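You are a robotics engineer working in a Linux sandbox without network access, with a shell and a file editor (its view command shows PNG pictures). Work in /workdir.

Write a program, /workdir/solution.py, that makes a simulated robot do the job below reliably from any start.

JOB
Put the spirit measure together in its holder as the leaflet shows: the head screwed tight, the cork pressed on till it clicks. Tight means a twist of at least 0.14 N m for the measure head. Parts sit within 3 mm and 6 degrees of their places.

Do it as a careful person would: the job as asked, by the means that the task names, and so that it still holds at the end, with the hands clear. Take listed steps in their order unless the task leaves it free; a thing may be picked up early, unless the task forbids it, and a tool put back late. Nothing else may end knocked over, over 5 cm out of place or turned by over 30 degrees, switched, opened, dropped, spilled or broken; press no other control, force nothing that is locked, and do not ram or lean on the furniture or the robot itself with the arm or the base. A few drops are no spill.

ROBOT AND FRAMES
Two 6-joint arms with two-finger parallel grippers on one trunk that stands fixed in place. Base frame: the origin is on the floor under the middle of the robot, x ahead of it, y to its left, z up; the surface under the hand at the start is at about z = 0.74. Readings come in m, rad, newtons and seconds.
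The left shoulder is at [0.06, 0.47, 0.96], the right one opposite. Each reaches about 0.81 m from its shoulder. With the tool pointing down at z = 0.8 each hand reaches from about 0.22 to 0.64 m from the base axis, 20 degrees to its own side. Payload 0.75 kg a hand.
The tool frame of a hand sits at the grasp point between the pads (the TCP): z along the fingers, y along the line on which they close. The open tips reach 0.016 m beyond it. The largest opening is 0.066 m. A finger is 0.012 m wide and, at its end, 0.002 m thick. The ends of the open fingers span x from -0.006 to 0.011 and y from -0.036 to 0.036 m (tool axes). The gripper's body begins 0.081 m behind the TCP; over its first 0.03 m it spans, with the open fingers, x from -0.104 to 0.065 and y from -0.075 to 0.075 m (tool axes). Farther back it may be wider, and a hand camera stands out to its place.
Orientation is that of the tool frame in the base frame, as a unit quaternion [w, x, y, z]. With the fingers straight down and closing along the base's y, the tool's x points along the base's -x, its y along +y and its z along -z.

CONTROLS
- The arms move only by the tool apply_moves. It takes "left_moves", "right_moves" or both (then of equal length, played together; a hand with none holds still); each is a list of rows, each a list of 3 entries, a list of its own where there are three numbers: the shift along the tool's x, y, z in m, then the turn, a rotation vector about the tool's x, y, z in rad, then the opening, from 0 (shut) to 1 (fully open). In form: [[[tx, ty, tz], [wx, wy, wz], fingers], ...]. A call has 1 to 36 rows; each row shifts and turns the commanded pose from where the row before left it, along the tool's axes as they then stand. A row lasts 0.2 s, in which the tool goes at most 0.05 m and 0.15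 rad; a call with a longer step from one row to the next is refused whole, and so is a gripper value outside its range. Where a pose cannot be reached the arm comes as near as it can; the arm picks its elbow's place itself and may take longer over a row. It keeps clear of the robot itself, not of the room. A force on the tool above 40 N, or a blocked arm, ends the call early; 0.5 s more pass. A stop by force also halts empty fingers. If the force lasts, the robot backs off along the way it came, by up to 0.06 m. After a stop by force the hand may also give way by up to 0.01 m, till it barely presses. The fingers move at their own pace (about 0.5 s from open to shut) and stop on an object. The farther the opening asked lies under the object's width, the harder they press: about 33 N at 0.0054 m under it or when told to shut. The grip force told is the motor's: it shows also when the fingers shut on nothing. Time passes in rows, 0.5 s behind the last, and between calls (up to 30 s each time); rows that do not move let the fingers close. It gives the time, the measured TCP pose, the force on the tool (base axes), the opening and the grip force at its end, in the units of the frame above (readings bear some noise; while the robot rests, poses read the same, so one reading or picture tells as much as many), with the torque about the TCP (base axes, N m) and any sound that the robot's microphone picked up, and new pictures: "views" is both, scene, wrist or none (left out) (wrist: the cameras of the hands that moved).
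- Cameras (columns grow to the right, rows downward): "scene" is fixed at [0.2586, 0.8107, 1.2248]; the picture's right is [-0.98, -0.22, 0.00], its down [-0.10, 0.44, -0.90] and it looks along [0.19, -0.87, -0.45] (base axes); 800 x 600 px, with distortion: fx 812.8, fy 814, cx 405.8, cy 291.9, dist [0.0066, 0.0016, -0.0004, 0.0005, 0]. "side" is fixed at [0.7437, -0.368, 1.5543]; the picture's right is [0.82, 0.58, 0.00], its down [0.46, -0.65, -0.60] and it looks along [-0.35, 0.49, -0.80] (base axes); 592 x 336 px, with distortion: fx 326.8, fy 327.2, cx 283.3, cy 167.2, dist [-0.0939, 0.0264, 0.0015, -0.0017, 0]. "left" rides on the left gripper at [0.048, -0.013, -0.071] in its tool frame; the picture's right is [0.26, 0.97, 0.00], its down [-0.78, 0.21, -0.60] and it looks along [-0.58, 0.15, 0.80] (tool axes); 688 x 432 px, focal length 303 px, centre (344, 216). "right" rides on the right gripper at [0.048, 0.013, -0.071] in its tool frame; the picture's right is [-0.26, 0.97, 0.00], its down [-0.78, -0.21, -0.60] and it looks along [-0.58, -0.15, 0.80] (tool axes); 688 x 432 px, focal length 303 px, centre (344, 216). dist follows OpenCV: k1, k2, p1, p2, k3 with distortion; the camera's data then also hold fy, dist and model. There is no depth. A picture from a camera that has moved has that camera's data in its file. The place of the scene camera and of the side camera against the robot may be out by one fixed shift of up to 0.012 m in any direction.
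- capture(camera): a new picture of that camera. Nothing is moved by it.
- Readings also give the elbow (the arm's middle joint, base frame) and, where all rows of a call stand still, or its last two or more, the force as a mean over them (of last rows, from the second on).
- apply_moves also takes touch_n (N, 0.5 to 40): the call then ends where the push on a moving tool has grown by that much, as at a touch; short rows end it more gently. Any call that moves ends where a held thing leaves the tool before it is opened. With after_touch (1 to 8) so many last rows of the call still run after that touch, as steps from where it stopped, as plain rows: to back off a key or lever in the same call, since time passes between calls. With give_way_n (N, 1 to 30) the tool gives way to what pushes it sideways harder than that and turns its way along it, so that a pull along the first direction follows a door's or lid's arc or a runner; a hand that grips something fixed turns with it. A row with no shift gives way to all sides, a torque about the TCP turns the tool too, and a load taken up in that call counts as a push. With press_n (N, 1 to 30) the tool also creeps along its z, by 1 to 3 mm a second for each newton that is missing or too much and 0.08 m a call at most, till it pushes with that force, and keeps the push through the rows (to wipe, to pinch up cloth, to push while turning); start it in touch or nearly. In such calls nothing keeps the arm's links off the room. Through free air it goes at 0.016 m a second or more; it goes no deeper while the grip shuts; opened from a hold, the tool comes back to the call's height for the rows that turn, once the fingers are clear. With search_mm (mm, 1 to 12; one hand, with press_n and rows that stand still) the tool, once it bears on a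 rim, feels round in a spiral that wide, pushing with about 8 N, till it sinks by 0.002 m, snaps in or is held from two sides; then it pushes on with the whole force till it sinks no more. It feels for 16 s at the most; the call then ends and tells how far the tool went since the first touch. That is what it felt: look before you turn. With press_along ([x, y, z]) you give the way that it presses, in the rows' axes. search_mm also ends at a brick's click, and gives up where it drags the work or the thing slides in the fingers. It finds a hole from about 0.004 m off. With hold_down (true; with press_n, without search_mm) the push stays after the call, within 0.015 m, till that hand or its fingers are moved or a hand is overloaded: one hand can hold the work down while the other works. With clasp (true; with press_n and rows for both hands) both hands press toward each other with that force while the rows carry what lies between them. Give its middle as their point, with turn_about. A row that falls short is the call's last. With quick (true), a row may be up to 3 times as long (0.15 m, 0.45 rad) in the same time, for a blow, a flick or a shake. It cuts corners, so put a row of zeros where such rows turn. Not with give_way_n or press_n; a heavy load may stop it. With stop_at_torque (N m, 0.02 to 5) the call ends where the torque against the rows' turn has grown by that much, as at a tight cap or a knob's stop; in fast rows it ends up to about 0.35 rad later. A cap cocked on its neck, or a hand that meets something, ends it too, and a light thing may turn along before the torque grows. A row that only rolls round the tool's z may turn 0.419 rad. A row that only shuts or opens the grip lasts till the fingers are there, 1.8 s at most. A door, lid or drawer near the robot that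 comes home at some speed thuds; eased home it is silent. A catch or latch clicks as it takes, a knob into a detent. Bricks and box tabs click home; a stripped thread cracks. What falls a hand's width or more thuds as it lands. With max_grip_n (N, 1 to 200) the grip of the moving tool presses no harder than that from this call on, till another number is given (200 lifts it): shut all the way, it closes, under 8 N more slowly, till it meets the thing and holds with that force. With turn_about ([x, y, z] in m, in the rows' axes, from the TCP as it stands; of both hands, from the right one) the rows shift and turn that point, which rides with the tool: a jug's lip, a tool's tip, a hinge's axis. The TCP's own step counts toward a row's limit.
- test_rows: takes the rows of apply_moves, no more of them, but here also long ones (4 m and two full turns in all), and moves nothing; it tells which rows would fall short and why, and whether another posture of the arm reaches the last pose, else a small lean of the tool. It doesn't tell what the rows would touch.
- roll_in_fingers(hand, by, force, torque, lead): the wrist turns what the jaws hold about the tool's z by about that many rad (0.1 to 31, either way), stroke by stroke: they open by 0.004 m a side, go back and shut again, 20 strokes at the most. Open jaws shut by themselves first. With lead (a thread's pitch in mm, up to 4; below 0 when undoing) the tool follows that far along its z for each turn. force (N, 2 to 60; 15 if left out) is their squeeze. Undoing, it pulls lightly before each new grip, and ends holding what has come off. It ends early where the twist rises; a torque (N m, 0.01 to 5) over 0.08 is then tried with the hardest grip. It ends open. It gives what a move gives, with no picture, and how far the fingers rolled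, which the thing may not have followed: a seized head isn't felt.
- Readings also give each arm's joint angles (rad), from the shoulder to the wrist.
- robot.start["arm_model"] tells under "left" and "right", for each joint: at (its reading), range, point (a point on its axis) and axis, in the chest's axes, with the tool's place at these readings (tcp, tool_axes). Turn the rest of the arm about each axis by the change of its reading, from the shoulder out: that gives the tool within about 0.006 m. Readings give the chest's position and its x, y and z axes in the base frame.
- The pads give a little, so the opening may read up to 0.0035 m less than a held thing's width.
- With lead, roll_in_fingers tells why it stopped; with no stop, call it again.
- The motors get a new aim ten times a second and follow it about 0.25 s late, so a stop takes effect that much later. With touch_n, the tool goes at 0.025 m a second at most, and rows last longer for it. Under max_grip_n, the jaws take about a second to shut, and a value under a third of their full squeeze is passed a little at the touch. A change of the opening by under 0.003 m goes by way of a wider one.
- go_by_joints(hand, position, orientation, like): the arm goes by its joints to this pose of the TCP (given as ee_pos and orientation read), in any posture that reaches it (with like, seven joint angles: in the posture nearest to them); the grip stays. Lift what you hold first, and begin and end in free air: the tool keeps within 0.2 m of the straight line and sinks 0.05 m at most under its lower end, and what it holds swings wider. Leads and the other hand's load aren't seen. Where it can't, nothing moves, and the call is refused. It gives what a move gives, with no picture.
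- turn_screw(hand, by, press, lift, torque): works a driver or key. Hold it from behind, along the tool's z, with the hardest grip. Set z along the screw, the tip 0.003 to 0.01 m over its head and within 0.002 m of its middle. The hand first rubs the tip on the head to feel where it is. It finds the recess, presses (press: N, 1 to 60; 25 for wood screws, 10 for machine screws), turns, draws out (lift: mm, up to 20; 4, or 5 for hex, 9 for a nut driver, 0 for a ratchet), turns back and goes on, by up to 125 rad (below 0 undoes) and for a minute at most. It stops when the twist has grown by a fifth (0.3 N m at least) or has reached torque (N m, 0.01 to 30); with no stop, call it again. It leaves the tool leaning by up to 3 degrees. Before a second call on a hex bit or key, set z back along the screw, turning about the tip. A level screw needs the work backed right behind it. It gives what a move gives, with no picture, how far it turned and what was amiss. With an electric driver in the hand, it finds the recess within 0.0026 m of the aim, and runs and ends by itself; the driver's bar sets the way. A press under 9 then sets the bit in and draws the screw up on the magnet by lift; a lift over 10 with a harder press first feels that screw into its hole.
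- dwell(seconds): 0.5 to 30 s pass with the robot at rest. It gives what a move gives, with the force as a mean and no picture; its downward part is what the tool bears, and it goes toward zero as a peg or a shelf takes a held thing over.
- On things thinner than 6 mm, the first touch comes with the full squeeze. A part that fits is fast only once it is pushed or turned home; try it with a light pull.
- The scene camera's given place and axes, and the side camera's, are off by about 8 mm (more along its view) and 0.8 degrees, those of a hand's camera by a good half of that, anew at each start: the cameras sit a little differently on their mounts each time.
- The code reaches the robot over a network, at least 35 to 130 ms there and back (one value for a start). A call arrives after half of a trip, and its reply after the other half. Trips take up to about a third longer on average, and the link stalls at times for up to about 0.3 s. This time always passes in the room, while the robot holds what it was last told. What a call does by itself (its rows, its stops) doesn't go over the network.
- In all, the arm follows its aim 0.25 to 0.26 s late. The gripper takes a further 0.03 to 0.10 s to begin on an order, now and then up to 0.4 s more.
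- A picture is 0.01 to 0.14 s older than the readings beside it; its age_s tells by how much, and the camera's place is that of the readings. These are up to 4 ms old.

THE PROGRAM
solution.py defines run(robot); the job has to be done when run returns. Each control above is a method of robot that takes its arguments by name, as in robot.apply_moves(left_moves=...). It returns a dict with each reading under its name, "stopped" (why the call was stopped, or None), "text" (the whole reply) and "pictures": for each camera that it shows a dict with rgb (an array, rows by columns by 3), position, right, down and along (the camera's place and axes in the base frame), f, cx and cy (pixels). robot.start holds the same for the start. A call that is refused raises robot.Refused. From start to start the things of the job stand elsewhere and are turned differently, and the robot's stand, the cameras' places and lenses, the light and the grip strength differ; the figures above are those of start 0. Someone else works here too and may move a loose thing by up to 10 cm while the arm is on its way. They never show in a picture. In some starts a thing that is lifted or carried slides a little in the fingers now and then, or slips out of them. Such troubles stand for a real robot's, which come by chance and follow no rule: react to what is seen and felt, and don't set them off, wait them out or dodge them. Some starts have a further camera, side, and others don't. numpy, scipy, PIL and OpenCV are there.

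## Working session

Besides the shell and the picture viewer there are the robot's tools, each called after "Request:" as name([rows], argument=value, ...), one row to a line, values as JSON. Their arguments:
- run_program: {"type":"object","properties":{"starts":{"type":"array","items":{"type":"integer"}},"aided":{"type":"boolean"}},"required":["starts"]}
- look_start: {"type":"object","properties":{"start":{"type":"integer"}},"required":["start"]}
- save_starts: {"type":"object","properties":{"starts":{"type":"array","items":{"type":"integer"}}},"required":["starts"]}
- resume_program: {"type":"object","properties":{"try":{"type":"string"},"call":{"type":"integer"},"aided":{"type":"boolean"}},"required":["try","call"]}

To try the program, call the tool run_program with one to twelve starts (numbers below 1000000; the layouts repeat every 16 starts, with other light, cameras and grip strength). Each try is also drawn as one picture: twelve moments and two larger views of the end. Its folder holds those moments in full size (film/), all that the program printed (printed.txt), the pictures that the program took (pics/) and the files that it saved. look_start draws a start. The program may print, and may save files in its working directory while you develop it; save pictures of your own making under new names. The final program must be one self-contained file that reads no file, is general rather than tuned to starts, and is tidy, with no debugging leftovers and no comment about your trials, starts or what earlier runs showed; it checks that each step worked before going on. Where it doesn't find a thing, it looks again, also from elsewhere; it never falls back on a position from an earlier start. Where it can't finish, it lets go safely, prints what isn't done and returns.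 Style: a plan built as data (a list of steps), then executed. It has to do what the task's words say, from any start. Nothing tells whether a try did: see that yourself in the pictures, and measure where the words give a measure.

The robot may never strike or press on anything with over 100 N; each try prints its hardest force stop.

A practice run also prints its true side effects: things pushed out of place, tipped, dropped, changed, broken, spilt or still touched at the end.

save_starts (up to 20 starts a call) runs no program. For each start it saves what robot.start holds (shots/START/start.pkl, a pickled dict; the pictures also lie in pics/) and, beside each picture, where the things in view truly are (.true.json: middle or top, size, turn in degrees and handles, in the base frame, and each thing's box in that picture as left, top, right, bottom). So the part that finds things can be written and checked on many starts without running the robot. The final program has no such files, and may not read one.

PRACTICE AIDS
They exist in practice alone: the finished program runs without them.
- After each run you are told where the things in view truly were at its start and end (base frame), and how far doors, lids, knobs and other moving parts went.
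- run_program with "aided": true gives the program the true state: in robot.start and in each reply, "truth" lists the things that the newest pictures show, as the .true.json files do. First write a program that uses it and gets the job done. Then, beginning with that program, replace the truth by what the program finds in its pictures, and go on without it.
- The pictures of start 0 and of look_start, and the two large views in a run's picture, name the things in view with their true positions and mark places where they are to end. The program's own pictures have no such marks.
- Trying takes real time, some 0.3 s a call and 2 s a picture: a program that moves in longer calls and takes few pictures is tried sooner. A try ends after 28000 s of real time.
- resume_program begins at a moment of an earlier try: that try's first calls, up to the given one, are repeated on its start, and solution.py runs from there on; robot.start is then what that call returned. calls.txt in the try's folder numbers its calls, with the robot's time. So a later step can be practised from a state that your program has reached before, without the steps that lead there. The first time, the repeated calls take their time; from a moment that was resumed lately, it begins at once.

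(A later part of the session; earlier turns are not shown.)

```bash
cd /workdir; cat src/00_head.py src/10_geometry.py src/20_arm.py
```

```text
"""Assemble the spirit measure in its holder.

The arms first calibrate themselves on the holder, which is screwed to the table.
Every part is found, gripped, lined up and checked by fitting its outline to pictures.
Lengths are in metres, except in the tables of shapes, which are in millimetres.
"""
import copy
import functools
from dataclasses import dataclass

import cv2
import numpy as np
from scipy.optimize import least_squares
from scipy.spatial import cKDTree

MM = 1e-3
TABLE = 0.74
SIDES = ("left", "right")
UP = np.array([0.0, 0.0, 1.0])


class Trouble(Exception):
    """A step did not work out."""


class Lost(Trouble):
    """A part is not where it should be; `near` is where it was last."""

    def __init__(self, name, near):
        super().__init__(f"the {name} is not where it should be")
        self.name, self.near = name, near
# ---------------------------------------------------------------- geometry

def pose(rotation=None, position=(0, 0, 0)):
    out = np.eye(4)
    out[:3, 3] = position
    if rotation is not None:
        out[:3, :3] = rotation
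    return out


def shifted(frame, by):
    return pose(frame[:3, :3], frame[:3, 3] + by)


def inverse(frame):
    return pose(frame[:3, :3].T, -frame[:3, :3].T @ frame[:3, 3])


def apply(frame, points):
    return points @ frame[:3, :3].T + frame[:3, 3]


def rotation(vector):
    return cv2.Rodrigues(np.array(vector, float))[0]


def rotation_vector(matrix):
    axis = np.array([matrix[2, 1] - matrix[1, 2], matrix[0, 2] - matrix[2, 0], matrix[1, 0] - matrix[0, 1]]) / 2
    sine, cosine = norm(axis), (np.trace(matrix) - 1) / 2
    if sine < 1e-6:
        return axis if cosine > 0 else cv2.Rodrigues(matrix)[0].ravel()
    return axis * np.arctan2(sine, cosine) / sine


def twist(x):
    """The pose given by a shift x[:3] and a rotation vector x[3:6]."""
    return pose(rotation(x[3:6]), x[:3])


def between(a, b, share):
    turn = rotation(share * rotation_vector(a[:3, :3].T @ b[:3, :3]))
    return pose(a[:3, :3] @ turn, a[:3, 3] + share * (b[:3, 3] - a[:3, 3]))


def apart(a, b):
    """The distance and the angle between two poses."""
    return norm(a[:3, 3] - b[:3, 3]), norm(rotation_vector(a[:3, :3].T @ b[:3, :3]))


def about_y(angle):
    c, s = np.cos(angle), np.sin(angle)
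    return np.array([[c, 0, s], [0, 1, 0], [-s, 0, c]])


def about_z(angle):
    c, s = np.cos(angle), np.sin(angle)
    return np.array([[c, -s, 0], [s, c, 0], [0, 0, 1]])


def pointing(heading, tilt):
    """The tool's orientation with level jaws, tilted from straight down toward a heading."""
    return about_z(heading) @ about_y(np.pi - tilt)


def norm(vector):
    return float(np.linalg.norm(vector))


def unit(vectors):
    return vectors / (np.linalg.norm(vectors, axis=-1, keepdims=True) + 1e-12)


def wrap(angle, period=2 * np.pi):
    return (angle + period / 2) % period - period / 2


def bearing(vector):
    return float(np.arctan2(vector[1], vector[0]))


def slopes_of(function, x):
    value = function(x)
    return np.array([function(x + 1e-6 * axis) - value for axis in np.eye(len(x))]).T / 1e-6
# ---------------------------------------------------------------- the arms

UPPER_ARM = np.array([0.05955, 0.0, 0.3])
FOREARM = 0.3
HAND = 0.1997
OPENING = 0.066
LOWEST = np.array([-2.0, -1.2, 0.62, -2.3, 0.3, -2.8])
HIGHEST = np.array([2.0, 1.14, 2.7, 2.3, 2.05, 2.8])
BACKLASH = np.array([3.0, 19.0, 8.5, 3.0, 5.0, 3.0]) * 1e-3
JITTER = np.array([0.4, 0.4, 0.8, 0.8, 0.8, 0.8]) * 1e-3
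DROOP = np.array([0.0, -15.0, -2.0, 0.0, -5.0, 0.0]) * 1e-3
JOINT_SETS = np.array([[bool(code >> joint & 1) for joint in range(6)] for code in range(64)])


def links(q):
    """The elbow, the wrist and the tool's pose, from the shoulder, at the joint angles q."""
    upper = about_z(q[0]) @ about_y(q[1])
    fore = upper @ about_y(q[2])
    hand = fore @ about_z(q[3]) @ about_y(q[4]) @ about_z(q[5])
    elbow = upper @ UPPER_ARM
    wrist = elbow + fore[:, 2] * FOREARM
    return elbow, wrist, pose(hand, wrist + hand[:, 2] * HAND)


def forward(q):
    return links(q)[2]


def backward(tool):
    """The joint angles for a tool pose given from the shoulder; out of reach the elbow is straight."""
    wrist = tool[:3, 3] - tool[:3, 2] * HAND
    upper, crook = norm(UPPER_ARM), np.arctan2(UPPER_ARM[0], UPPER_ARM[2])
    bend = np.arccos(np.clip((wrist @ wrist - upper ** 2 - FOREARM ** 2) / (2 * upper * FOREARM), -1, 1))
    lean = np.arctan2(norm(wrist[:2]), wrist[2]) - np.arctan2(FOREARM * np.sin(bend), upper + FOREARM * np.cos(bend))
    hand = (about_z(bearing(wrist)) @ about_y(lean + bend)).T @ tool[:3, :3]
    return np.array([bearing(wrist), lean - crook, bend + crook, bearing(hand[:, 2]),
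                     np.arccos(np.clip(hand[2, 2], -1, 1)), np.arctan2(hand[2, 1], -hand[2, 0])])


def leeway(q):
    """How far, in radians, the joints are inside their comfortable range."""
    return float(min((q - LOWEST).min(), (HIGHEST - q).min()))


class Arm:
    """One arm: where its hand truly is, and moves that make up for the friction in its joints.

    `errors` holds the joints' offsets, the misplacement of the arm's foot and that of its camera.
    `load` names the part in the hand, and `held` is its pose in the tool's frame.
    """

    def __init__(self, robot, side):
        self.robot, self.side = robot, side
        self.shoulder = np.add(robot.start["chest position"], robot.start["arm_model"][side]["point"][1])
        self.errors = np.zeros(18)
        self.partner = self.view = self.load = self.load_width = self.held = None
        self.read(robot.start)
        self.aim = self.reading.copy()
        self.jaws = min(self.width, OPENING)
        self.mount = inverse(shifted(self.reading, self.shoulder)) @ camera_pose(robot.start["pictures"][side])

    def read(self, reply):
        self.reply = reply
        angles = np.delete(reply[self.side + "_joint angles"], 2) * ([-1, 1, 1, -1, 1, -1] if self.side == "left" else 1)
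        self.reading = pose(forward(angles)[:3, :3], reply[self.side + "_ee_pos"] - self.shoulder)
        self.q = backward(self.reading)
        self.width = reply[self.side + "_grip_width"]

    def tool_at(self, q, errors=None):
        errors = self.errors if errors is None else errors
        return shifted(twist(errors[6:12]) @ forward(q + errors[:6]), self.shoulder)

    def camera_in_tool(self, errors=None):
        return self.mount @ twist((self.errors if errors is None else errors)[12:])

    def camera_at(self, q, errors=None):
        return self.tool_at(q, errors) @ self.camera_in_tool(errors)

    def joints_for(self, tool):
        return backward(inverse(twist(self.errors[6:12])) @ shifted(tool, -self.shoulder)) - self.errors[:6]

    @property
    def tool(self):
        return self.tool_at(self.q)

    @property
    def lead(self):
        """How far each joint's command is ahead of it; the joint sticks until that exceeds its backlash."""
        return backward(self.aim) - DROOP - self.q

    def send(self, aims, jaws=None, free=True, **options):
        """Play commanded poses. In free air, what the joints then did tells where the command truly is."""
        self.jaws = self.jaws if jaws is None else float(np.clip(jaws, 0, OPENING))
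        rows, before = [], self.q
        for aim in aims:
            start = self.aim
            distance, angle = apart(start, aim)
            count = int(max(distance / 0.045, angle / 0.14)) + 1
            for k in range(1, count + 1):
                goal = aim if k == count else between(start, aim, k / count)
                step = inverse(self.aim) @ goal
                turn = rotation_vector(step[:3, :3]) * (angle > 1e-7)
                rows.append([step[:3, 3].tolist(), turn.tolist(), self.jaws / OPENING])
                self.aim = goal
        for k in range(0, len(rows), 36):
            self.read(self.robot.apply_moves(**{self.side + "_moves": rows[k:k + 36]}, **options))
            self.partner.read(self.reply)
            stopped = self.reply["stopped"] or "out of reach" in self.reply["text"]
            if stopped:
                log("STOP", self.side, self.reply["stopped"], [l for l in self.reply["text"].split("\n") if "reach" in l])  #D
                self.aim = self.reading.copy()
            if self.load:
                self.check_load(stopped)
            if stopped:
                return False
        if free:
            lead, moved = self.lead, self.q - before
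            trust = np.clip(moved * np.sign(lead) / 0.02, 0, 1)
            lead = np.clip(lead + trust * (np.sign(lead) * BACKLASH - lead), -BACKLASH, BACKLASH)
            self.aim = forward(self.q + DROOP + lead)
        return True

    def check_load(self, wait):
        if wait:
            self.read(self.robot.dwell(seconds=1.0))
        if self.width < self.load_width - 0.004:
            name, self.load = self.load, None
            raise Lost(name, self.tool[:3, 3])

    def follow(self, path, **options):
        """Go through joint angles, leading each joint by its friction."""
        aims, q, lead = [], self.q, self.lead
        for goal in path:
            lead = np.where(np.abs(goal - q) > 5e-4, np.sign(goal - q) * BACKLASH, lead)
            aims.append(forward(goal + DROOP + lead))
            q = goal
        return self.send(aims + aims[-1:], **options)

    def trace(self, tools, point=(0, 0, 0), **options):
        """Go through nearby tool poses, most exactly at one point of the tool.

        A joint that turns back does so only roughly, so each step is left to the joints that will do it best.
        """
        command, aims, point = self.q + self.lead, [], np.asarray(point, float)
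        q = np.clip(self.q, command - BACKLASH, command + BACKLASH)
        caution = 1 / (1 + (apart(self.tool_at(q), tools[-1])[0] / 0.006) ** 2)
        for goal in tools:
            def miss(angles):
                tool = self.tool_at(angles)
                return np.r_[apply(tool, point) - apply(goal, point), 0.04 * rotation_vector(tool[:3, :3] @ goal[:3, :3].T)]

            slopes = slopes_of(miss, q)
            changes = -np.linalg.pinv(slopes * JOINT_SETS[:, None], 1e-6) @ miss(q) * JOINT_SETS
            doubt = caution * (JITTER + 0.25 * np.abs(q + np.sign(changes) * BACKLASH - command)) * JOINT_SETS
            costs = ((miss(q) + changes @ slopes.T) ** 2).sum(1) + doubt ** 2 @ (slopes ** 2).sum(0)
            change = changes[costs.argmin()]
            q = q + change
            command = np.where(change != 0, q + np.sign(change) * BACKLASH, command)
            aims.append(forward(command + DROOP))
        return self.send(aims, **options)

    def slide(self, goal, point=(0, 0, 0), step=0.008, **options):
        """Go straight to a tool pose."""
        distance, angle = apart(self.tool, goal)
        count = int(max(distance / step, angle / 0.05)) + 1
        return self.trace([between(self.tool, goal, (k + 1) / count) for k in range(count)], point, **options)

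    def creep(self, goal, point, way, within):
        """Come to rest at a tool pose in free air, along a way in ever shorter steps, correcting across it."""
        for attempt in range(12):
            miss = apply(goal, point) - apply(self.tool, point)
            gap = miss @ way
            log("  creep", round(gap * 1e3, 1), np.round((miss - way * gap) * 1e3, 1))  #D
            if abs(gap) < 1.3 * MM and norm(miss - way * gap) < within * (1 + attempt / 12):
                return True
            short = max(gap, 0) * (0.3 if gap > 0.01 else 0.5) if gap > -1.3 * MM else 0
            if not self.slide(shifted(goal, -way * (short if abs(gap) > 1.3 * MM else min(gap, 0.7 * gap))), point,
                              max(0.001, abs(gap) / 5)):
                break
        return False

    def grip(self, jaws, force=200):
        self.send([self.aim] * 3, jaws=jaws, free=False, max_grip_n=force)
```

```bash
cd /workdir; cat src/30_vision.py src/40_shapes.py
```

```text
# ---------------------------------------------------------------- pictures and outlines

def camera_pose(shot):
    left, _, right = np.linalg.svd(np.array([shot["right"], shot["down"], shot["along"]]).T)
    return pose(left @ right, shot["position"])


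def sample(image, pixels, outside=0.0):
    """The image's values at an array of (column, row) places."""
    count = pixels.size // 2
    places = np.zeros((count // 256 + 1, 256, 2), np.float32)
    places.reshape(-1, 2)[:count] = np.clip(pixels.reshape(-1, 2), -99, 9999)
    values = cv2.remap(image, places, None, cv2.INTER_LINEAR, borderValue=(outside,) * 4)
    return values.reshape((-1,) + image.shape[2:])[:count].reshape(pixels.shape[:-1] + image.shape[2:])


def lattice(*axes):
    return np.stack(np.meshgrid(*axes, indexing="ij"), -1).reshape(-1, len(axes)).astype(float)


def span(reach, step):
    return np.arange(-round(reach / step), round(reach / step) + 1) * step


class Picture:
    """A picture, its camera's pose, and how near the robot itself comes at each pixel."""

    def __init__(self, shot):
        self.focal = np.float32([shot["f"], shot.get("fy", shot["f"])])
        self.centre = np.float32([shot["cx"], shot["cy"]]) - 0.5
        rgb = np.ascontiguousarray(shot["rgb"])
        if "dist" in shot:
            lens = np.vstack([np.c_[np.diag(self.focal), self.centre], UP])
            rgb = cv2.undistort(rgb, lens, np.array(shot["dist"], float))
        self.image = cv2.GaussianBlur(rgb.astype(np.float32), (0, 0), 0.7)
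        self.pose = camera_pose(shot)
        self.cover = np.full(rgb.shape[:2], 9.0, np.float32)
        self.arm, self.postures, self.maps = None, {}, {}

    def pixels(self, seen):
        """Pixels of points given in the camera's frame."""
        return seen[..., :2] / np.maximum(seen[..., 2:], 0.005) * self.focal + self.centre

    def shows(self, seen):
        return (seen[..., 2] > 0.02) & (sample(self.cover, self.pixels(seen), -999.0) > seen[..., 2])

    def update(self):
        """Set the camera's pose, and what the robot hides, by the arms' present calibration."""
        if self.arm:
            self.pose = self.arm.camera_at(self.q)
        self.cover[:], self.maps = 9.0, {}
        for arm, (q, jaws) in self.postures.items():
            self.hide_behind(apply(arm.tool_at(q), hand_hulls(arm.side, jaws)))
            if arm is not self.arm:
                self.hide_behind(limb_hulls(arm, q))
        return self

    @property
    def q(self):
        return self.postures[self.arm][0]

    def masked(self, hulls=(), robot=True):
        """The same picture with more of it hidden, or with the robot in plain view."""
        other = copy.copy(self)
        other.cover, other.maps = np.where(robot, self.cover, np.float32(9)), {}
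        other.hide_behind(hulls)
        return other

    def hide_behind(self, hulls):
        for hull in hulls:
            seen = apply(inverse(self.pose), hull)
            if seen[:, 2].min() > 0.004:
                mask = np.zeros(self.cover.shape, np.uint8)
                corners = cv2.convexHull(np.clip(self.pixels(seen), -5000, 5000).astype(np.int32))
                cv2.fillConvexPoly(mask, corners, 1)
                cv2.polylines(mask, [corners], True, 1, 5)
                np.minimum(self.cover, seen[:, 2].min(), out=self.cover, where=mask > 0)

    def directions(self, blur):
        """At each pixel, the direction of the edges nearby as a doubled angle, and whether the robot leaves it free."""
        if blur not in self.maps:
            gx, gy = (cv2.Sobel(self.image, -1, *order, scale=1 / 8) for order in ((1, 0), (0, 1)))
            doubled = np.dstack([(gx * gx - gy * gy).sum(2), 2 * (gx * gy).sum(2)])
            strength, free = np.hypot(doubled[..., :1], doubled[..., 1:]), self.cover[..., None] > 8
            spread = cv2.GaussianBlur(free * np.dstack([doubled, strength]) / (strength + 40), (0, 0), blur)
            self.maps = {blur: free * np.dstack([spread[..., :2] / (spread[..., 2:] + 0.25), free])}
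        return self.maps[blur]

    def edges(self, pixels, normals, reach):
        """How far along its normal each pixel is from the likeliest edge, and how clear that edge is."""
        along = span(reach + 2, 0.5)
        sideways = normals[:, ::-1] * [1, -1]
        strips = sample(self.image, pixels[:, None, None] + along[:, None, None] * normals[:, None, None]
                        + np.array([-1.5, 0, 1.5])[:, None] * sideways[:, None, None])
        across = np.linalg.norm((strips[:, 3:] - strips[:, :-3]).mean(2), axis=2) / 1.5
        skew = np.linalg.norm(strips[:, 2:-2, 2] - strips[:, 2:-2, 0], axis=2) / 3
        middle, places = across[:, 1:-1], along[2:-3] + 0.25
        peak = (middle >= across[:, :-2]) & (middle > across[:, 2:]) & (middle > 2 * skew[:, 1:])
        clarity = peak * middle ** 2 / (middle ** 2 + 16)
        best, rows = (clarity * np.exp(-0.5 * (places / (0.6 * reach)) ** 2)).argmax(1), np.arange(len(pixels))
        a, b, c = (across[rows, best + k] for k in range(3))
        return places[best] + np.clip(0.25 * (a - c) / np.minimum(a - 2 * b + c, -1e-6), -0.5, 0.5), clarity[rows, best]


class Shape:
    """A thing's form in its own frame, given in millimetres.

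    profile: (radius, height) round a turned part; rings (radius, height), sides (radius, height,
    radius, height) and lines: the edges that show; faces: parallelograms that hide;
    solids: (half length, half width, bottom, top) of boxes, or (radius, bottom, top) of cylinders.
    """

    def __init__(self, profile=(), rings=(), sides=(), lines=(), faces=(), solids=()):
        profile = np.reshape(profile, (-1, 2)) * MM
        self.cones = np.c_[profile[:-1], profile[1:]]
        self.rings = np.reshape(rings, (-1, 2)) * MM
        self.sides = np.reshape(sides, (-1, 4)) * MM
        self.lines = np.reshape(lines, (-1, 2, 3)) * MM
        faces = np.reshape(faces, (-1, 3, 3)) * MM
        u, v = faces[:, 1] - faces[:, 0], faces[:, 2] - faces[:, 0]
        self.corners, self.flatten = faces[:, 0], np.linalg.inv(np.stack([u, v, np.cross(u, v)], 1))
        self.solids = [np.multiply(solid, MM) for solid in solids]

    def outline(self, eye, spacing):
        """Points and directions along all edges, hidden or not, for an eye in the thing's frame."""
        lines, facing, points, directions = list(self.lines), bearing(eye), [], []
        for r0, z0, r1, z1 in self.sides:
            cosine = (r0 + (r1 - r0) * (eye[2] - z0) / (z1 - z0)) / (norm(eye[:2]) + 1e-9)
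            for sign in (-1, 1) if abs(cosine) < 1 else ():
                lines.append(np.array([[r0, 0, z0], [r1, 0, z1]]) @ about_z(facing + sign * np.arccos(cosine)).T)
        for a, b in lines:
            count = max(1, round(norm(b - a) / spacing))
            points.append(a + np.outer((np.arange(count) + 0.5) / count, b - a))
            directions.append(np.tile(unit(b - a), (count, 1)))
        for radius, z in self.rings:
            angles = facing + np.linspace(0, 2 * np.pi, max(8, int(2 * np.pi * radius / spacing)), endpoint=False)
            points.append(np.c_[radius * np.cos(angles), radius * np.sin(angles), np.full(len(angles), z)])
            directions.append(np.c_[-np.sin(angles), np.cos(angles), 0 * angles])
        return np.vstack(points), np.vstack(directions)

    def hides(self, points, eye):
        """Which points the thing hides from the eye."""
        rays, hidden = eye - points, np.zeros(len(points), bool)
        least = 0.6 * MM / np.linalg.norm(rays, axis=1)
        with np.errstate(all="ignore"):
            r0, z0, r1, z1 = self.cones.T[..., None]
            z1 = z1 + 2e-5 * (z1 == z0)
            slope = (r1 - r0) / (z1 - z0)
            radius = r0 + slope * (points[:, 2] - z0)
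            a = (rays[:, :2] ** 2).sum(1) - (slope * rays[:, 2]) ** 2
            b = (points[:, :2] * rays[:, :2]).sum(1) - radius * slope * rays[:, 2]
            root = np.sqrt(b * b - a * ((points[:, :2] ** 2).sum(1) - radius ** 2))
            for t in ((-b - root) / a, (root - b) / a):
                share = (points[:, 2] + t * rays[:, 2] - z0) / (z1 - z0)
                hidden |= ((t > least) & (t < 1) & (share > 0) & (share < 1)).any(0)
            start, way = (points - self.corners[:, None]) @ self.flatten, rays @ self.flatten
            t = -start[..., 2] / way[..., 2]
            hit = start[..., :2] + t[..., None] * way[..., :2]
            return hidden | ((t > least) & (t < 1) & (np.abs(hit - 0.5) < 0.5).all(2)).any(0)

    def distance(self, points):
        """How far points in the thing's frame are from it."""
        nearest = np.full(len(points), 9.0)
        for *half, bottom, top in self.solids:
            level = np.abs(points[:, :2]) if len(half) == 2 else np.hypot(points[:, :1], points[:, 1:2])
            out = np.c_[level - half, np.maximum(bottom - points[:, 2], points[:, 2] - top)]
            nearest = np.minimum(nearest, np.linalg.norm(np.maximum(out, 0), axis=1) + np.minimum(out.max(1), 0))
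        return nearest

    def clouds(self):
        """Points round each of the solids."""
        clouds = []
        for *half, bottom, top in self.solids:
            level = (lattice([-1, 1], np.linspace(-1, 1, 7)) * half if len(half) == 2 else
                     np.array([about_z(angle)[:2, 0] for angle in np.arange(12) * np.pi / 6]) * half)
            clouds.append(np.vstack([np.c_[level, np.full(len(level), z)] for z in np.linspace(bottom, top, 3)]))
        return clouds


class Sight:
    """A shape as one picture should show it; `frame` and the frames of `others` are in the camera's."""

    def __init__(self, picture, shape, frame, others=()):
        self.picture, self.shape, self.frame, self.others = picture, shape, frame, others

    def trace(self, spacing=4, everywhere=False):
        """Find the visible points of the outline, their pixels and their normals."""
        eye = inverse(self.frame)[:3, 3]
        points, directions = self.shape.outline(eye, spacing * norm(eye) / self.picture.focal[0])
        seen = apply(self.frame, points)
        keep = (everywhere | self.picture.shows(seen)) & ~self.shape.hides(points, eye)
        for shape, frame in self.others:
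            keep[keep] = ~shape.hides(apply(inverse(frame), seen[keep]), inverse(frame)[:3, 3])
        self.points, self.seen = points[keep], seen[keep]
        self.pixels = self.picture.pixels(self.seen)
        ahead = self.picture.pixels(apply(self.frame, self.points + 1e-4 * directions[keep]))
        self.normals = unit(ahead - self.pixels)[:, ::-1] * [-1, 1]
        return self

    def match(self, shifts, blur):
        """For many shifts in the camera's frame: the outline's summed agreement with the edges, and its points in view."""
        x, y = self.normals.T
        weights = np.zeros((len(x), 3, 2), np.float32)
        weights[:, 0, 0], weights[:, 1, 0], weights[:, 2, 1] = x * x - y * y, 2 * x * y, 1
        seen, maps, sums = self.seen.astype(np.float32), self.picture.directions(blur), []
        for batch in np.array_split(shifts.astype(np.float32), len(shifts) * len(seen) // 100000 + 1):
            values = sample(maps, self.picture.pixels(batch[:, None] + seen))
            sums.append(values.reshape(len(batch), -1) @ weights.reshape(-1, 2))
        return np.vstack(sums).T


def fit(sights, sigma, reaches, start=None):
    """Find the x, near zero within sigma, for which the outlines sights(x) lie on the pictures' edges.

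    Gives x, its information matrix, and for each sight the points on an edge and the points in view.
    """
    prior = np.diag(1 / np.square(sigma))
    x = np.zeros(len(prior)) if start is None else np.array(start, float)
    for reach in reaches:
        nudged, rows = [sights(x + 1e-6 * axis) for axis in np.eye(len(x))], []
        for k, sight in enumerate(sights(x)):
            picture = sight.trace().picture
            moves = np.array([picture.pixels(apply(other[k].frame, sight.points)) for other in nudged]) - sight.pixels
            rows.append(((moves * sight.normals).sum(2).T / 1e-6, *picture.edges(sight.pixels, sight.normals, reach)))
        slopes, offsets, clarity = (np.concatenate(column) for column in zip(*rows))
        step, scale = np.zeros(len(x)), max(0.5, reach / 4)
        for _ in range(4):
            weights = clarity / (scale ** 2 + (offsets - slopes @ step) ** 2) / 4
            information = slopes.T @ (slopes * weights[:, None]) + prior
            step = np.linalg.solve(information, slopes.T @ (weights * offsets) - prior @ x)
        x = x + step
    tally = np.array([((clear * (np.abs(off - slope @ step) < 0.9)).sum(), len(off)) for slope, off, clear in rows])
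    return x, information, tally


def share(tally):
    """The part of an outline that lies on edges; few points in view count for little."""
    hits, points = np.reshape(tally, (-1, 2)).sum(0)
    return hits / (points + 8)
# ---------------------------------------------------------------- what things look like

def rectangle(a, b, z):
    corners = [(-a, -b, z), (a, -b, z), (a, b, z), (-a, b, z)]
    return list(zip(corners, corners[1:] + corners[:1]))


def block_lines(a, b, bottom, top):
    return rectangle(a, b, bottom) + rectangle(a, b, top) + [(p, p[:2] + (top,)) for p, _ in rectangle(a, b, bottom)]


def walls(a, b, bottom, top):
    return [(p, q, p[:2] + (top,)) for p, q in rectangle(a, b, bottom)]


def lid(a, b, z):
    return [((-a, -b, z), (a, -b, z), (-a, b, z))]


def finger_edges(sign):
    lines = [((7.5, 0, 17.1), (-0.5, 0, 17.1)), ((-2.1, 0.1, 15.1), (-26, 6.8, -50)), ((8.6, 2.6, 16), (14.3, 15, -12.5))]
    return Shape(lines=np.multiply(lines, [1, sign, 1]))


FINGER_EDGES = {sign: finger_edges(sign) for sign in (-1, 1)}
FINGER_SECTIONS = [(17, -1.5, 8.5, 0, 2.2), (2, -7, 11.5, 1.5, 8.7), (-14, -13, 15, 3, 15.7), (-30, -19, 19, 4.5, 23),
                   (-41, -23, 27, 5.5, 29), (-54, -28, 29, 7, 33), (-70, -32, 22, 9, 35)]
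HAND_BOXES = [((-33, 23), (-75, 75), (-101, -69)), ((-108, -30), (-23, 23), (-142, -102)),
              ((-36, 30), (-28, 28), (-215, -101))]

SHAPES = {
    "holder": Shape(
        lines=rectangle(28.7, 53.7, 7.6) + block_lines(14.5, 37.5, 8, 20) + rectangle(9.5, 32.5, 18) + rectangle(9.5, 32.5, 8),
        faces=lid(28.7, 53.7, 7.6) + walls(14.5, 37.5, 8, 20) + walls(11.5, 34.5, 8, 20) + walls(9.5, 32.5, 8, 18),
        solids=[(29, 54, 0, 9), (14.5, 37.5, 0, 20)]),
    "board": Shape(
        lines=rectangle(99.7, 34.7, 7.7), faces=lid(99.7, 34.7, 7.7), solids=[(100, 35, 0, 8), (72, 8, 0, 21)]),
    "leaflet": Shape(
        lines=[((0, -210, 0), (0, 210, 0)), ((193, -210, 265), (193, 210, 265)),
               ((0, -210, 0), (193, -210, 265)), ((0, 210, 0), (193, 210, 265))],
        faces=[((0, -210, 0), (0, 210, 0), (193, -210, 265))]),
    "body": Shape(
        profile=[(5.8, 10), (5.8, 24), (24, 40), (24, 56), (21.7, 56), (21.7, 46), (9, 46), (9, 94), (7, 94), (7, 46)],
        rings=[(24, 40), (24, 56), (21.7, 56), (9, 94), (7, 94)], sides=[(24, 40, 24, 56), (9, 56, 9, 94)],
        lines=block_lines(9, 32, 0, 10), faces=lid(9, 32, 10) + walls(9, 32, 0, 10),
        solids=[(9, 32, 0, 10), (24, 26, 56), (9, 0, 94)]),
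    "spring": Shape(
        rings=[(5.6, 0.3), (5.6, 21.7)], sides=[(5.5, 0, 5.5, 22)], solids=[(5.8, 0, 22)]),
    "plunger": Shape(
        profile=[(0, 0), (2.6, 0), (2.6, 12), (5.8, 14), (5.8, 46), (0, 46)],
        rings=[(2.6, 0), (5.8, 14), (5.6, 45.7)], sides=[(2.6, 0, 2.6, 12), (5.8, 14, 5.8, 45.5)],
        solids=[(2.6, 0, 13), (5.8, 13, 46)]),
    "seal": Shape(
        profile=[(9.8, 0), (21, 0), (21, 5), (9.8, 5), (9.8, 0)],
        rings=[(21, 0), (21, 5), (9.8, 5)], sides=[(21, 0, 21, 5)], solids=[(21, 0, 5)]),
    "chamber": Shape(
        rings=[(21, 0), (21, 36), (18, 36)], sides=[(21, 0, 21, 36)], solids=[(21, 0, 36)]),
    "head": Shape(
        profile=[(0, 0), (24.4, 0), (25.3, 6), (25.3, 22), (25, 25), (23, 27), (6.8, 27), (6.8, 50), (5.6, 51), (0, 51)],
        rings=[(24.4, 0), (25, 25), (23, 27), (6.8, 50)], sides=[(25.3, 6, 25.3, 22), (6.8, 27, 6.8, 50)],
        solids=[(25.5, 0, 27), (7, 0, 51)]),
    "cork": Shape(
        profile=[(7.2, 0), (12.5, 0), (12.5, 9), (10, 24), (7.2, 24), (7.2, 0)],
        rings=[(12.5, 0), (10, 24), (7.2, 24)], sides=[(12.5, 0, 12.5, 9), (12.5, 9, 10, 24)], solids=[(12.5, 0, 24)]),
}

# Where a thing's colour shows (radius, height), its brightness, warmth and greenness as logarithms, and their spread.
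TINTS = {
    "board": ((26, 8), (5.35, 0.07, 0), (0.4, 0.2, 0.1)),
    "spring": ((2, 11), (4.5, -0.05, 0), (0.6, 0.18, 0.1)),
    "plunger": ((2, 30), (4.2, 0.65, 0.27), (0.8, 0.35, 0.12)),
    "seal": ((15.5, 4), (4.4, 1.2, -0.48), (0.7, 0.4, 0.2)),
    "chamber": ((10, 18), (4.65, -0.25, 0), (0.7, 0.35, 0.15)),
    "head": ((14, 14), (3.4, 0, -0.03), (0.6, 0.25, 0.15)),
    "cork": ((8, 9), (4.4, 0.6, 0.05), (0.6, 0.25, 0.1)),
}
RADIUS = {"body": 0.02, "spring": 0.006, "plunger": 0.006, "seal": 0.021, "chamber": 0.021, "head": 0.025, "cork": 0.012}
HEIGHT = {name: max(solid[-1] for solid in SHAPES[name].solids) for name in RADIUS}
PEG_SPACING, PEG_HEIGHT = 0.061, 0.018


def hand_hulls(side, jaws):
    """The hand as convex pieces, each given by eight corners in the tool's frame."""
    rims = [lattice(section[1:3], np.add(section[3:], jaws / MM / 2), section[:1]) for section in FINGER_SECTIONS]
    fingers = [np.vstack(pair) * [1, sign, 1] for sign in (-1, 1) for pair in zip(rims, rims[1:])]
    camera = ((38, 66), (-29, -1) if side == "left" else (1, 29), (-98, -67))
    boxes = [np.vstack([lattice(x, y, [end]) for end in z]) for x, y, z in HAND_BOXES + [camera]]
    return np.array(fingers + boxes) * MM


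def fill(hull, spacing):
    """Points on the surface of a convex piece."""
    cube = hull.reshape(2, 2, 2, 3)
    lengths = [np.linalg.norm(np.diff(cube, axis=k), axis=-1).max() for k in range(3)]
    steps = lattice(*[np.linspace(0, 1, int(length / spacing) + 2) for length in lengths])
    steps = steps[(steps % 1 == 0).any(1)]
    a, b, c = np.stack([1 - steps, steps], -1).transpose(1, 0, 2)
    return np.einsum("ni,nj,nk,ijkd->nd", a, b, c, cube)


@functools.lru_cache(maxsize=None)
def hand_cloud(side, jaws_mm):
    hulls = hand_hulls(side, jaws_mm * MM)
    return np.vstack([fill(hull, 0.024 if hull[:, 2].max() < -0.1 else 0.013) for hull in hulls])


def limb_hulls(arm, q):
    """The upper arm and the forearm as convex pieces in the room."""
    elbow, wrist, _ = links(q + arm.errors[:6])
    sideways, hulls = about_z(q[0] + arm.errors[0])[:, 1], []
    for a, b in ((0 * elbow, elbow), (elbow, wrist)):
        rim = lattice([-0.035, 0.035], [-0.04, 0.04]) @ np.array([np.cross(sideways, unit(b - a)), sideways])
        ends = [rim + a + (b - a) * k / 6 for k in range(7)]
        hulls += [np.vstack(pair) for pair in zip(ends, ends[1:])]
    return apply(shifted(twist(arm.errors[6:12]), arm.shoulder), np.array(hulls))
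```

```bash
cd /workdir; cat src/50_cell.py src/60_find.py src/70_calibrate.py
```

```text
# ---------------------------------------------------------------- the work cell

PLATFORM_FRONT, PLATFORM_TOP = 0.19, 0.84
TALLEST = 0.1
NEAREST_LEAFLET = 0.6
LEAFLET_NORMAL = unit(np.array([-265.0, 0, 193.0]))
ARM_GAP = 0.045


def standing(x, y, yaw=0.0, height=0.0):
    return pose(about_z(yaw), (x, y, TABLE + height))


class Cell:
    """The two arms, what is known to stand where, and moves that keep clear of it all."""

    def __init__(self, robot):
        self.robot = robot
        self.arms = left, right = [Arm(robot, side) for side in SIDES]
        left.partner, right.partner = right, left
        self.places = {}
        self.built = ["holder"]
        self.surveyed = False
        self.random = np.random.default_rng(0)

    def picture(self, camera, shot=None):
        shot = shot or self.robot.capture(camera=camera)["pictures"][camera]
        picture = Picture(shot)
        for arm in self.arms:
            q = arm.q
            if arm.side == camera:
                picture.arm, q = arm, backward(shifted(picture.pose @ inverse(arm.mount), -arm.shoulder))
            picture.postures[arm] = q, arm.width
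        return picture.update()

    def distance(self, points, ignore=()):
        """How near points come to the furniture and to the things on it."""
        x, _, z = points.T
        nearest = np.maximum(x - PLATFORM_FRONT, z - PLATFORM_TOP).min()
        if "table" not in ignore:
            nearest = min(nearest, z.min() - TABLE - (0 if self.surveyed else TALLEST))
        if not self.surveyed:
            nearest = min(nearest, ((points - (NEAREST_LEAFLET, 0, TABLE)) @ LEAFLET_NORMAL).min())
        for name, frame in self.places.items():
            if name == "leaflet":
                local = apply(inverse(frame), points)
                gaps = np.c_[local @ LEAFLET_NORMAL, np.abs(local[:, 1]) - 0.215, local[:, 2] - 0.27]
                nearest = min(nearest, gaps.max(1).min())
            elif name not in ignore:
                near = points[np.linalg.norm(points - frame[:3, 3], axis=1) < nearest + 0.11]
                if len(near):
                    nearest = min(nearest, SHAPES[name].distance(apply(inverse(frame), near)).min())
        return float(nearest)

    def hand_points(self, arm, tool):
        return apply(tool, hand_cloud(arm.side, round(max(arm.width, arm.jaws) / MM)))

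    def arm_points(self, arm, q):
        tool = arm.tool_at(q)
        points = [self.hand_points(arm, tool), limb_hulls(arm, q)[:, 4:].reshape(-1, 3)]
        return np.vstack(points + ([apply(tool @ arm.held, cloud) for cloud in SHAPES[arm.load].clouds] if arm.load else []))

    def room(self, arm, q, partner):
        """The clearance of a whole arm and its load; `partner` is a tree of the other arm's points."""
        points = self.arm_points(arm, q)
        return min(self.distance(points), partner.query(points, distance_upper_bound=0.15)[0].min() - ARM_GAP)

    def partner_tree(self, arm):
        return cKDTree(self.arm_points(arm.partner, arm.partner.q))

    def home(self, arm):
        sign = np.sign(arm.shoulder[1])
        return arm.joints_for(pose(pointing(-0.3 * sign, 0.3), (0.36, 0.45 * sign, 1.02)))

    def routes(self, arm, goal):
        """Ways to joint angles, each a list of stations, the plain ones first."""
        def raised(q, by):
            return np.clip(arm.joints_for(shifted(arm.tool_at(q), by)), LOWEST, HIGHEST)

        yield [goal]
        for height in (0.04, 0.08, 0.13):
            ends = [raised(q, UP * height) for q in (arm.q, goal)]
            yield from ([ends[1], goal], [ends[0], goal], ends + [goal])
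        for _ in range(60):
            ends = [raised(q, self.random.uniform((-0.05, -0.04, 0), (0.02, 0.04, 0.12))) for q in (arm.q, goal)]
            middle = (ends[0] + ends[1]) / 2
            yield [ends[0], middle + self.random.uniform() * (self.home(arm) - middle), ends[1], goal]

    def path(self, arm, goal):
        """Joint angles along a way that is clear, the more so the farther it is from its ends."""
        partner = self.partner_tree(arm)
        ends = [(arm.tool_at(q)[:3, 3], self.room(arm, q, partner)) for q in (arm.q, goal)]

        def clear(q):
            here = arm.tool_at(q)[:3, 3]
            needed = min([0.03] + [room - 3 * MM + 0.15 * norm(here - end) for end, room in ends])
            return self.room(arm, q, partner) > needed

        for stations in self.routes(arm, goal):
            path = []
            for a, b in zip([arm.q] + stations, stations):
                distance, angle = apart(forward(a), forward(b))
                count = int(max(distance / 0.033, angle / 0.12, np.abs(b - a).max() / 0.12)) + 1
                path += [a + (b - a) * (k + 1) / count for k in range(count)]
            if all(clear((a + b) / 2) and clear(b) for a, b in zip([arm.q] + path, path)):
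                return path
        return None

    def travel(self, arm, goal, jaws=None):
        """Take an arm to joint angles, sending the other one home if it is in the way."""
        arm.jaws = arm.jaws if jaws is None else jaws
        for _ in range(3):
            path = self.room(arm, goal, self.partner_tree(arm)) > 0 and self.path(arm, goal)
            if not path:
                self.park(arm.partner)
                path = self.path(arm, goal)
            if not path:
                raise Trouble(f"the {arm.side} arm finds no clear way")
            if arm.follow(path) and apart(arm.tool, arm.tool_at(goal))[0] < 0.01:
                return
        raise Trouble(f"the {arm.side} arm does not get where it should")

    def park(self, arm):
        if np.abs(arm.q - self.home(arm)).max() > 0.1:
            arm.follow(self.path(arm, self.home(arm)) or [arm.q])

    def viewpoints(self, arm, target, distances, count=150, tilts=(0, 1.0), spread=0.0):
        """Joint angles with room to spare at which the camera has a point in view, clear of the fingers."""
        camera, partner = arm.camera_in_tool(), self.partner_tree(arm)
        for _ in range(count):
            ray = unit(np.array([spread * self.random.uniform(-1, 1), -0.36, 1]))
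            turn = pointing(bearing(target - arm.shoulder) + self.random.uniform(-1.5, 1.5), self.random.uniform(*tilts))
            turn = turn @ about_z(spread * self.random.uniform(-2, 2))
            q = arm.joints_for(pose(turn, target - turn @ apply(camera, ray * self.random.uniform(*distances))))
            if leeway(q) > 0.03 and self.room(arm, q, partner) > 0.03:
                yield q
# ---------------------------------------------------------------- finding things

TINT_AXES = np.array([[1 / 3, 1, -0.5], [1 / 3, 0, 1], [1 / 3, -1, -0.5]])


def sight_of(picture, name, frame, others=None):
    """A thing as a picture should show it, partly hidden by the `others` in front of it."""
    to_camera, eye = inverse(picture.pose), picture.pose[:3, 3]
    ray = unit(frame[:3, 3] - eye)
    near = [(SHAPES[other], to_camera @ place) for other, place in (others or {}).items()
            if other != name and other in RADIUS and norm(place[:3, 3] - eye - ray * (ray @ (place[:3, 3] - eye))) < 0.14]
    return Sight(picture, SHAPES[name], to_camera @ frame, near)


def tint_match(name, frame, shifts, picture):
    """How well the colours at a thing's place suit it, from 0 to 1, for many shifts."""
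    if name not in TINTS:
        return 1.0
    (radius, height), tint, spread = TINTS[name]
    probes = apply(frame, np.array([about_z(k * np.pi / 3) @ (radius, 0, height) for k in range(6)]) * MM)
    colours = sample(picture.image, picture.pixels(apply(inverse(picture.pose), shifts[:, None] + probes)))
    return np.exp(-0.5 * (((np.log(colours + 4) @ TINT_AXES - tint) / spread) ** 2).sum(2)).mean(1)


def scan(name, frame, shifts, pictures, blur, others=None):
    """How well a thing agrees with the pictures at each of many small shifts from a pose."""
    total, count = np.zeros(len(shifts)), 20
    some = frame[:3, 3] + shifts[::len(shifts) // 12 + 1]
    for picture in pictures:
        if name == "leaflet" or picture.shows(apply(inverse(picture.pose), some)).any():
            sight = sight_of(picture, name, frame, others).trace(2.5 * blur, True)
            if len(sight.points):
                agreement, points = sight.match(shifts @ picture.pose[:3, :3], blur)
                weight = min(1, 40 / len(sight.points))
                total += weight * agreement * (0.3 + 0.7 * tint_match(name, frame, shifts, picture))
                count += weight * points
    return total / count


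def peaks(candidates, count, spacing):
    """The best of (score, pose) pairs that lie well apart."""
    best = []
    for score, frame in sorted(candidates, key=lambda pair: -pair[0]):
        if len(best) < count and all(norm(frame[:3, 3] - other[:3, 3]) > spacing for other in best):
            best.append(frame)
    return best


def sweep(name, frames, reach, step, pictures, blur, others=None):
    """The best level shift from each of some poses, as (score, pose) pairs."""
    shifts = lattice(span(reach, step), span(reach, step), [0])
    scores = [scan(name, frame, shifts, pictures, blur, others) for frame in frames]
    return [(score.max(), shifted(frame, shifts[score.argmax()])) for score, frame in zip(scores, frames)]


def refine(name, frame, pictures, sigma, reaches, others=None):
    """Fit a thing's pose, starting from a guess; sigma is along and about its own axes.

    Gives the pose, its information matrix and the tally of its outline.
    """
    x, information, tally = fit(lambda x: [sight_of(p, name, frame @ twist(x), others) for p in pictures], sigma, reaches)
    return frame @ twist(x), information, tally


def ground(places, name, points):
    """How high above the table a thing would stand at some points; not a number where there is no room for it."""
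    heights = np.zeros(len(points))
    for other, place in places.items():
        local = apply(inverse(place), points)
        x, y = np.abs(local[:, :2].T)
        if other == name:
            continue
        if other == "leaflet":
            heights[(local[:, 0] > 0) & (y < 0.21)] = np.nan
        elif other in RADIUS:
            level = points * (1, 1, 0) + UP * middle(other, place)[2]
            heights[SHAPES[other].distance(apply(inverse(place), level)) < min(RADIUS.get(name, 0) - 0.004, 0.008)] = np.nan
        else:
            length, width, _, top = SHAPES[other].solids[0]
            on_peg = (other == "board") & (np.hypot(wrap(x, PEG_SPACING), y) < 0.012) & (x < length)
            heights[(x < length + 0.004) & (y < width + 0.004)] += 0.008 if name in RADIUS else np.nan
            heights[on_peg] += PEG_HEIGHT - top if name == "seal" else np.nan
    return heights


def middle(name, frame):
    return frame[:3, 3] + frame[:3, 2] * HEIGHT.get(name, 0) / 2


def silhouettes(places):
    """Convex pieces that cover the leaflet and the parts."""
    hulls = [apply(frame, cloud) for name, frame in places.items() if name in RADIUS for cloud in SHAPES[name].clouds]
    if "leaflet" in places:
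        for u, v in lattice(np.arange(4), np.arange(-3, 3)):
            hulls.append(apply(places["leaflet"], lattice([u, u + 1], [v, v + 1]) @ [[48.3, 0, 66.3], [0, 70, 0]] * MM))
    return hulls


def freedom(name):
    """How far a fit may shift and turn a thing that stands somewhere."""
    return [0.005] * 3 + [0.01, 0.01, 1e-4 if name in RADIUS and name != "body" else 0.1]


def judge(name, frame, pictures, places):
    """Fit a thing in each picture that shows it well. Gives (picture, pose, information, share) for each."""
    verdicts = []
    for picture in pictures:
        sight = sight_of(picture, name, frame, places).trace()
        whole = len(sight_of(picture, name, frame).trace(everywhere=True).points)
        if len(sight.points) > max(12, whole * (0.55 if name in RADIUS else 0.25)):
            start = sweep(name, [frame], 0.004, 0.001, [picture], 1.5, places)[0][1]
            fitted, information, tally = refine(name, start, [picture], freedom(name), [4, 3, 2, 2], places)
            tint = np.mean(tint_match(name, fitted, np.zeros((1, 3)), picture))
            verdicts.append((picture, fitted, information, share(tally) * min(1, 0.5 + tint)))
    return verdicts


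def upright_rests(name):
    turns = {"leaflet": span(0.36, 0.06), "board": np.arange(15) * np.pi / 15, "body": np.arange(4) * np.pi / 4}
    return [pose(about_z(turn)) for turn in turns.get(name, [0])]


def search(name, rests, centres, pictures, places):
    """The score and the pose of the likeliest place within 0.05 of some centres, for a thing that rests in one of some ways."""
    others = {other: frame for other, frame in places.items() if other != name}
    views = [picture.masked(silhouettes(others)) for picture in pictures]
    step = {"leaflet": 0.007, "board": 0.007, "body": 0.004, "head": 0.004, "seal": 0.004}.get(name, 0.0025)
    found, shifts = [], lattice(span(0.05, step), span(0.05, step), [0])
    for centre in centres:
        shifts[:, 2] = ground(others, name, shifts + (*centre, 0))
        free = shifts[np.isfinite(shifts[:, 2])]
        for rest in rests if len(free) else ():
            frame = standing(*centre) @ rest
            scores = scan(name, frame, free, views, max(2.0, step / 0.002))
            found.append((scores.max(), shifted(frame, free[scores.argmax()])))
    best = []
    for frame in peaks(found, 6, 0.02):
        turns = span(0.8, 0.1) if name == "body" else span(0.12, 0.03) if name not in RADIUS else [0]
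        frames = [pose(about_z(turn) @ frame[:3, :3], frame[:3, 3]) for turn in turns]
        frame = max(sweep(name, frames, 0.008, 0.002, views, 2.0), key=lambda pair: pair[0])[1]
        verdicts = judge(name, frame, pictures, others)
        best.append((sum(verdict[3] for verdict in verdicts) / (len(verdicts) + 0.3), frame))
    return max(best, key=lambda pair: pair[0], default=(0, None))
# ---------------------------------------------------------------- calibration on the holder

ERROR_SIGMA = np.array([0.015, 0.015, 0.015, 0.04, 0.04, 0.04] + [0.005] * 3 + [0.008, 0.012, 0.006] + [0.005] * 3 + [0.01] * 3)
VIEW_NOISE = np.array([0.2 * MM] * 3 + [0.002] * 3)
VIEWS_PER_ARM = 6


def holder_guesses(pictures):
    """Where the holder may be, the likeliest place first."""
    tiles = [standing(*spot) for spot in lattice(np.arange(0.3, 0.7, 0.08), span(0.4, 0.08), np.arange(12) * np.pi / 12)]
    found = []
    for picture in pictures:
        for frame in peaks(sweep("holder", tiles, 0.04, 0.004, [picture], 2.0), 4, 0.03):
            frame, _, tally = refine("holder", frame, [picture], [0.01] * 3 + [0.02, 0.02, 0.2], [5, 4, 3, 2])
            found.append((share(tally), standing(*frame[:2, 3], bearing(frame[:3, 0]))))
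    return peaks(found, 5, 0.04)


def see_holder(picture, guess, reach):
    """The holder's pose in a hand camera's frame and its covariance, or None if it doesn't show."""
    turns = [guess @ pose(about_z(turn)) for turn in span(3 * reach, 0.06)]
    frames = [shifted(turned, UP * height) for turned in turns for height in span(reach / 3, 0.006)]
    best = None
    for frame in peaks(sweep("holder", frames, reach, 0.002, [picture], 2.5), 3, 0.002):
        frame, information, tally = refine("holder", frame, [picture], [0.02] * 3 + [0.1] * 3, [6, 5, 4, 3, 2, 2])
        if best is None or share(tally) > best[0]:
            best = share(tally), inverse(picture.pose) @ frame, np.linalg.inv(information) + np.diag(VIEW_NOISE ** 2)
    return best[1:] if best[0] > 0.5 else None


def see_fingers(arm, pictures):
    """How the camera sits on the hand, from the open fingers in its pictures, and the covariance of that."""
    def sights(x):
        return [Sight(picture, FINGER_EDGES[sign], inverse(arm.mount @ twist(x)) @ pose(None, (0, sign * OPENING / 2, 0)))
                for picture in pictures for sign in (-1, 1)]

    shifts = lattice(span(0.013, 0.0008), span(0.013, 0.0008), span(0.014, 0.002))
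    scores = 0
    for sight in sights(np.zeros(6)):
        scores = scores + sight.trace(10).match(shifts, 2.5)[0]
    starts = peaks([(scores[k], pose(None, -shifts[k])) for k in np.argsort(-scores)[:200]], 3, 0.003)
    fits = [fit(sights, ERROR_SIGMA[12:], [6, 4, 3, 2, 2], np.r_[start[:3, 3], 0, 0, 0]) for start in starts]
    x, information, _ = max(fits, key=lambda result: share(result[2]))
    return x, np.linalg.inv(information) * len(pictures)


def mismatch(camera, place, seen):
    off = inverse(camera @ seen) @ place
    return np.r_[off[:3, 3], rotation_vector(off[:3, :3])]


def whitener(covariance):
    return np.linalg.inv(np.linalg.cholesky(covariance))


class Calibration:
    """The errors of both arms, and the places of the things, that best explain all views of them."""

    def __init__(self, cell):
        self.cell, self.views, self.fingers = cell, [], {}
        self.information = np.diag(1 / np.tile(ERROR_SIGMA, 2) ** 2)

    def columns(self, arm):
        first = 18 * self.cell.arms.index(arm)
        return slice(first, first + 18)

    def places(self, x):
        names = dict.fromkeys(view[1] for view in self.views)
        return {name: pose(about_z(turn) @ self.cell.places[name][:3, :3], self.cell.places[name][:3, 3] + (dx, dy, 0))
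                for name, (dx, dy, turn) in zip(names, x[36:].reshape(-1, 3))}

    def residuals(self, x):
        places, rows = self.places(x), [x[:36] / np.tile(ERROR_SIGMA, 2), x[36:]]
        for arm, (mount, covariance) in self.fingers.items():
            rows.append(whitener(covariance) @ (x[self.columns(arm)][12:] - mount))
        cameras = {p: p.arm.camera_at(p.q, x[self.columns(p.arm)]) for p in {view[0] for view in self.views}}
        for picture, name, seen, weight in self.views:
            off = weight @ mismatch(cameras[picture], places[name], seen)
            rows.append(off * np.sqrt(np.log1p(off @ off / 16) / (off @ off / 16 + 1e-12)))
        return np.concatenate(rows)

    def solve(self):
        x = np.r_[self.cell.arms[0].errors, self.cell.arms[1].errors, np.zeros(3 * len({view[1] for view in self.views}))]
        result = least_squares(self.residuals, x, x_scale=0.01, max_nfev=12, ftol=1e-3)
        self.information = result.jac.T @ result.jac
        for arm in self.cell.arms:
            arm.errors = result.x[self.columns(arm)]
        self.cell.places.update(self.places(result.x))

    def add_landmark(self, name, pictures):
        """Take in the views of a thing that stands on the table; its turn counts for nothing, its size for little."""
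        for picture, frame, information, score in judge(name, self.cell.places[name], pictures, self.cell.places):
            if score > 0.4:
                eye = inverse(frame) @ picture.pose[:, 3]
                covariance = np.eye(6)
                covariance[:3, :3] = np.linalg.inv(information)[:3, :3] + np.outer(eye[:3], eye[:3]) * 0.02 ** 2
                covariance[:3, :3] += np.eye(3) * (0.4 * MM) ** 2
                self.views.append((picture, name, inverse(picture.pose) @ frame, whitener(covariance)))

    def next_view(self, arm, plain):
        """The viewpoint that tells the most; a plain one has the holder in the middle of the picture."""
        holder = self.cell.places["holder"]
        doubt = np.linalg.inv(self.information)[self.columns(arm), self.columns(arm)]

        def gain(q):
            seen = inverse(arm.camera_at(q)) @ holder
            slopes = slopes_of(lambda errors: mismatch(arm.camera_at(q, errors), holder, seen), arm.errors)
            slopes = slopes / VIEW_NOISE[:, None] / (seen[2, 3] / 0.2) ** 2
            return np.linalg.slogdet(np.eye(6) + slopes @ doubt @ slopes.T)[1] - 0.7 * np.abs(q - arm.q).max()

        options = self.cell.viewpoints(arm, holder[:3, 3], (0.19, 0.32), 300, (0, 0.7), 0.1 if plain else 0.4)
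        q = max(options, key=gain, default=None)
        if q is None:
            raise Trouble(f"the {arm.side} hand cannot look at the holder")
        return q

    def views_of(self, arm):
        return [view[0] for view in self.views if view[0].arm is arm]

    def add_view(self, arm):
        first = not self.views_of(arm)
        self.cell.travel(arm, self.next_view(arm, first))
        picture = self.cell.picture(arm.side)
        seen = see_holder(picture, self.cell.places["holder"], 0.05 if first else 0.02)
        if seen:
            self.views.append((picture, "holder", seen[0], whitener(seen[1])))
            self.fingers[arm] = see_fingers(arm, [view.masked(robot=False) for view in self.views_of(arm)[-4:]])
            self.solve()
            picture.update()
        return bool(seen)

    def run(self):
        """Find the holder, and look at it from all round with both hands."""
        cell = self.cell
        for arm in cell.arms:
            arm.grip(OPENING)
        fixed = [cell.picture(name, shot) for name, shot in cell.robot.start["pictures"].items() if name not in SIDES]
        for guess in holder_guesses(fixed):
            cell.places["holder"] = guess
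            arm = cell.arms[int(guess[1, 3] < 0)]
            cell.park(arm.partner)
            if any(self.add_view(arm) for _ in range(2)):
                break
        else:
            raise Trouble("the holder is not to be seen")
        for arm in (arm, arm.partner):
            cell.park(arm.partner)
            for _ in range(3 * VIEWS_PER_ARM):
                if len(self.views_of(arm)) < VIEWS_PER_ARM:
                    self.add_view(arm)
            if len(self.views_of(arm)) < VIEWS_PER_ARM:
                raise Trouble(f"the {arm.side} camera does not make out the holder")
```

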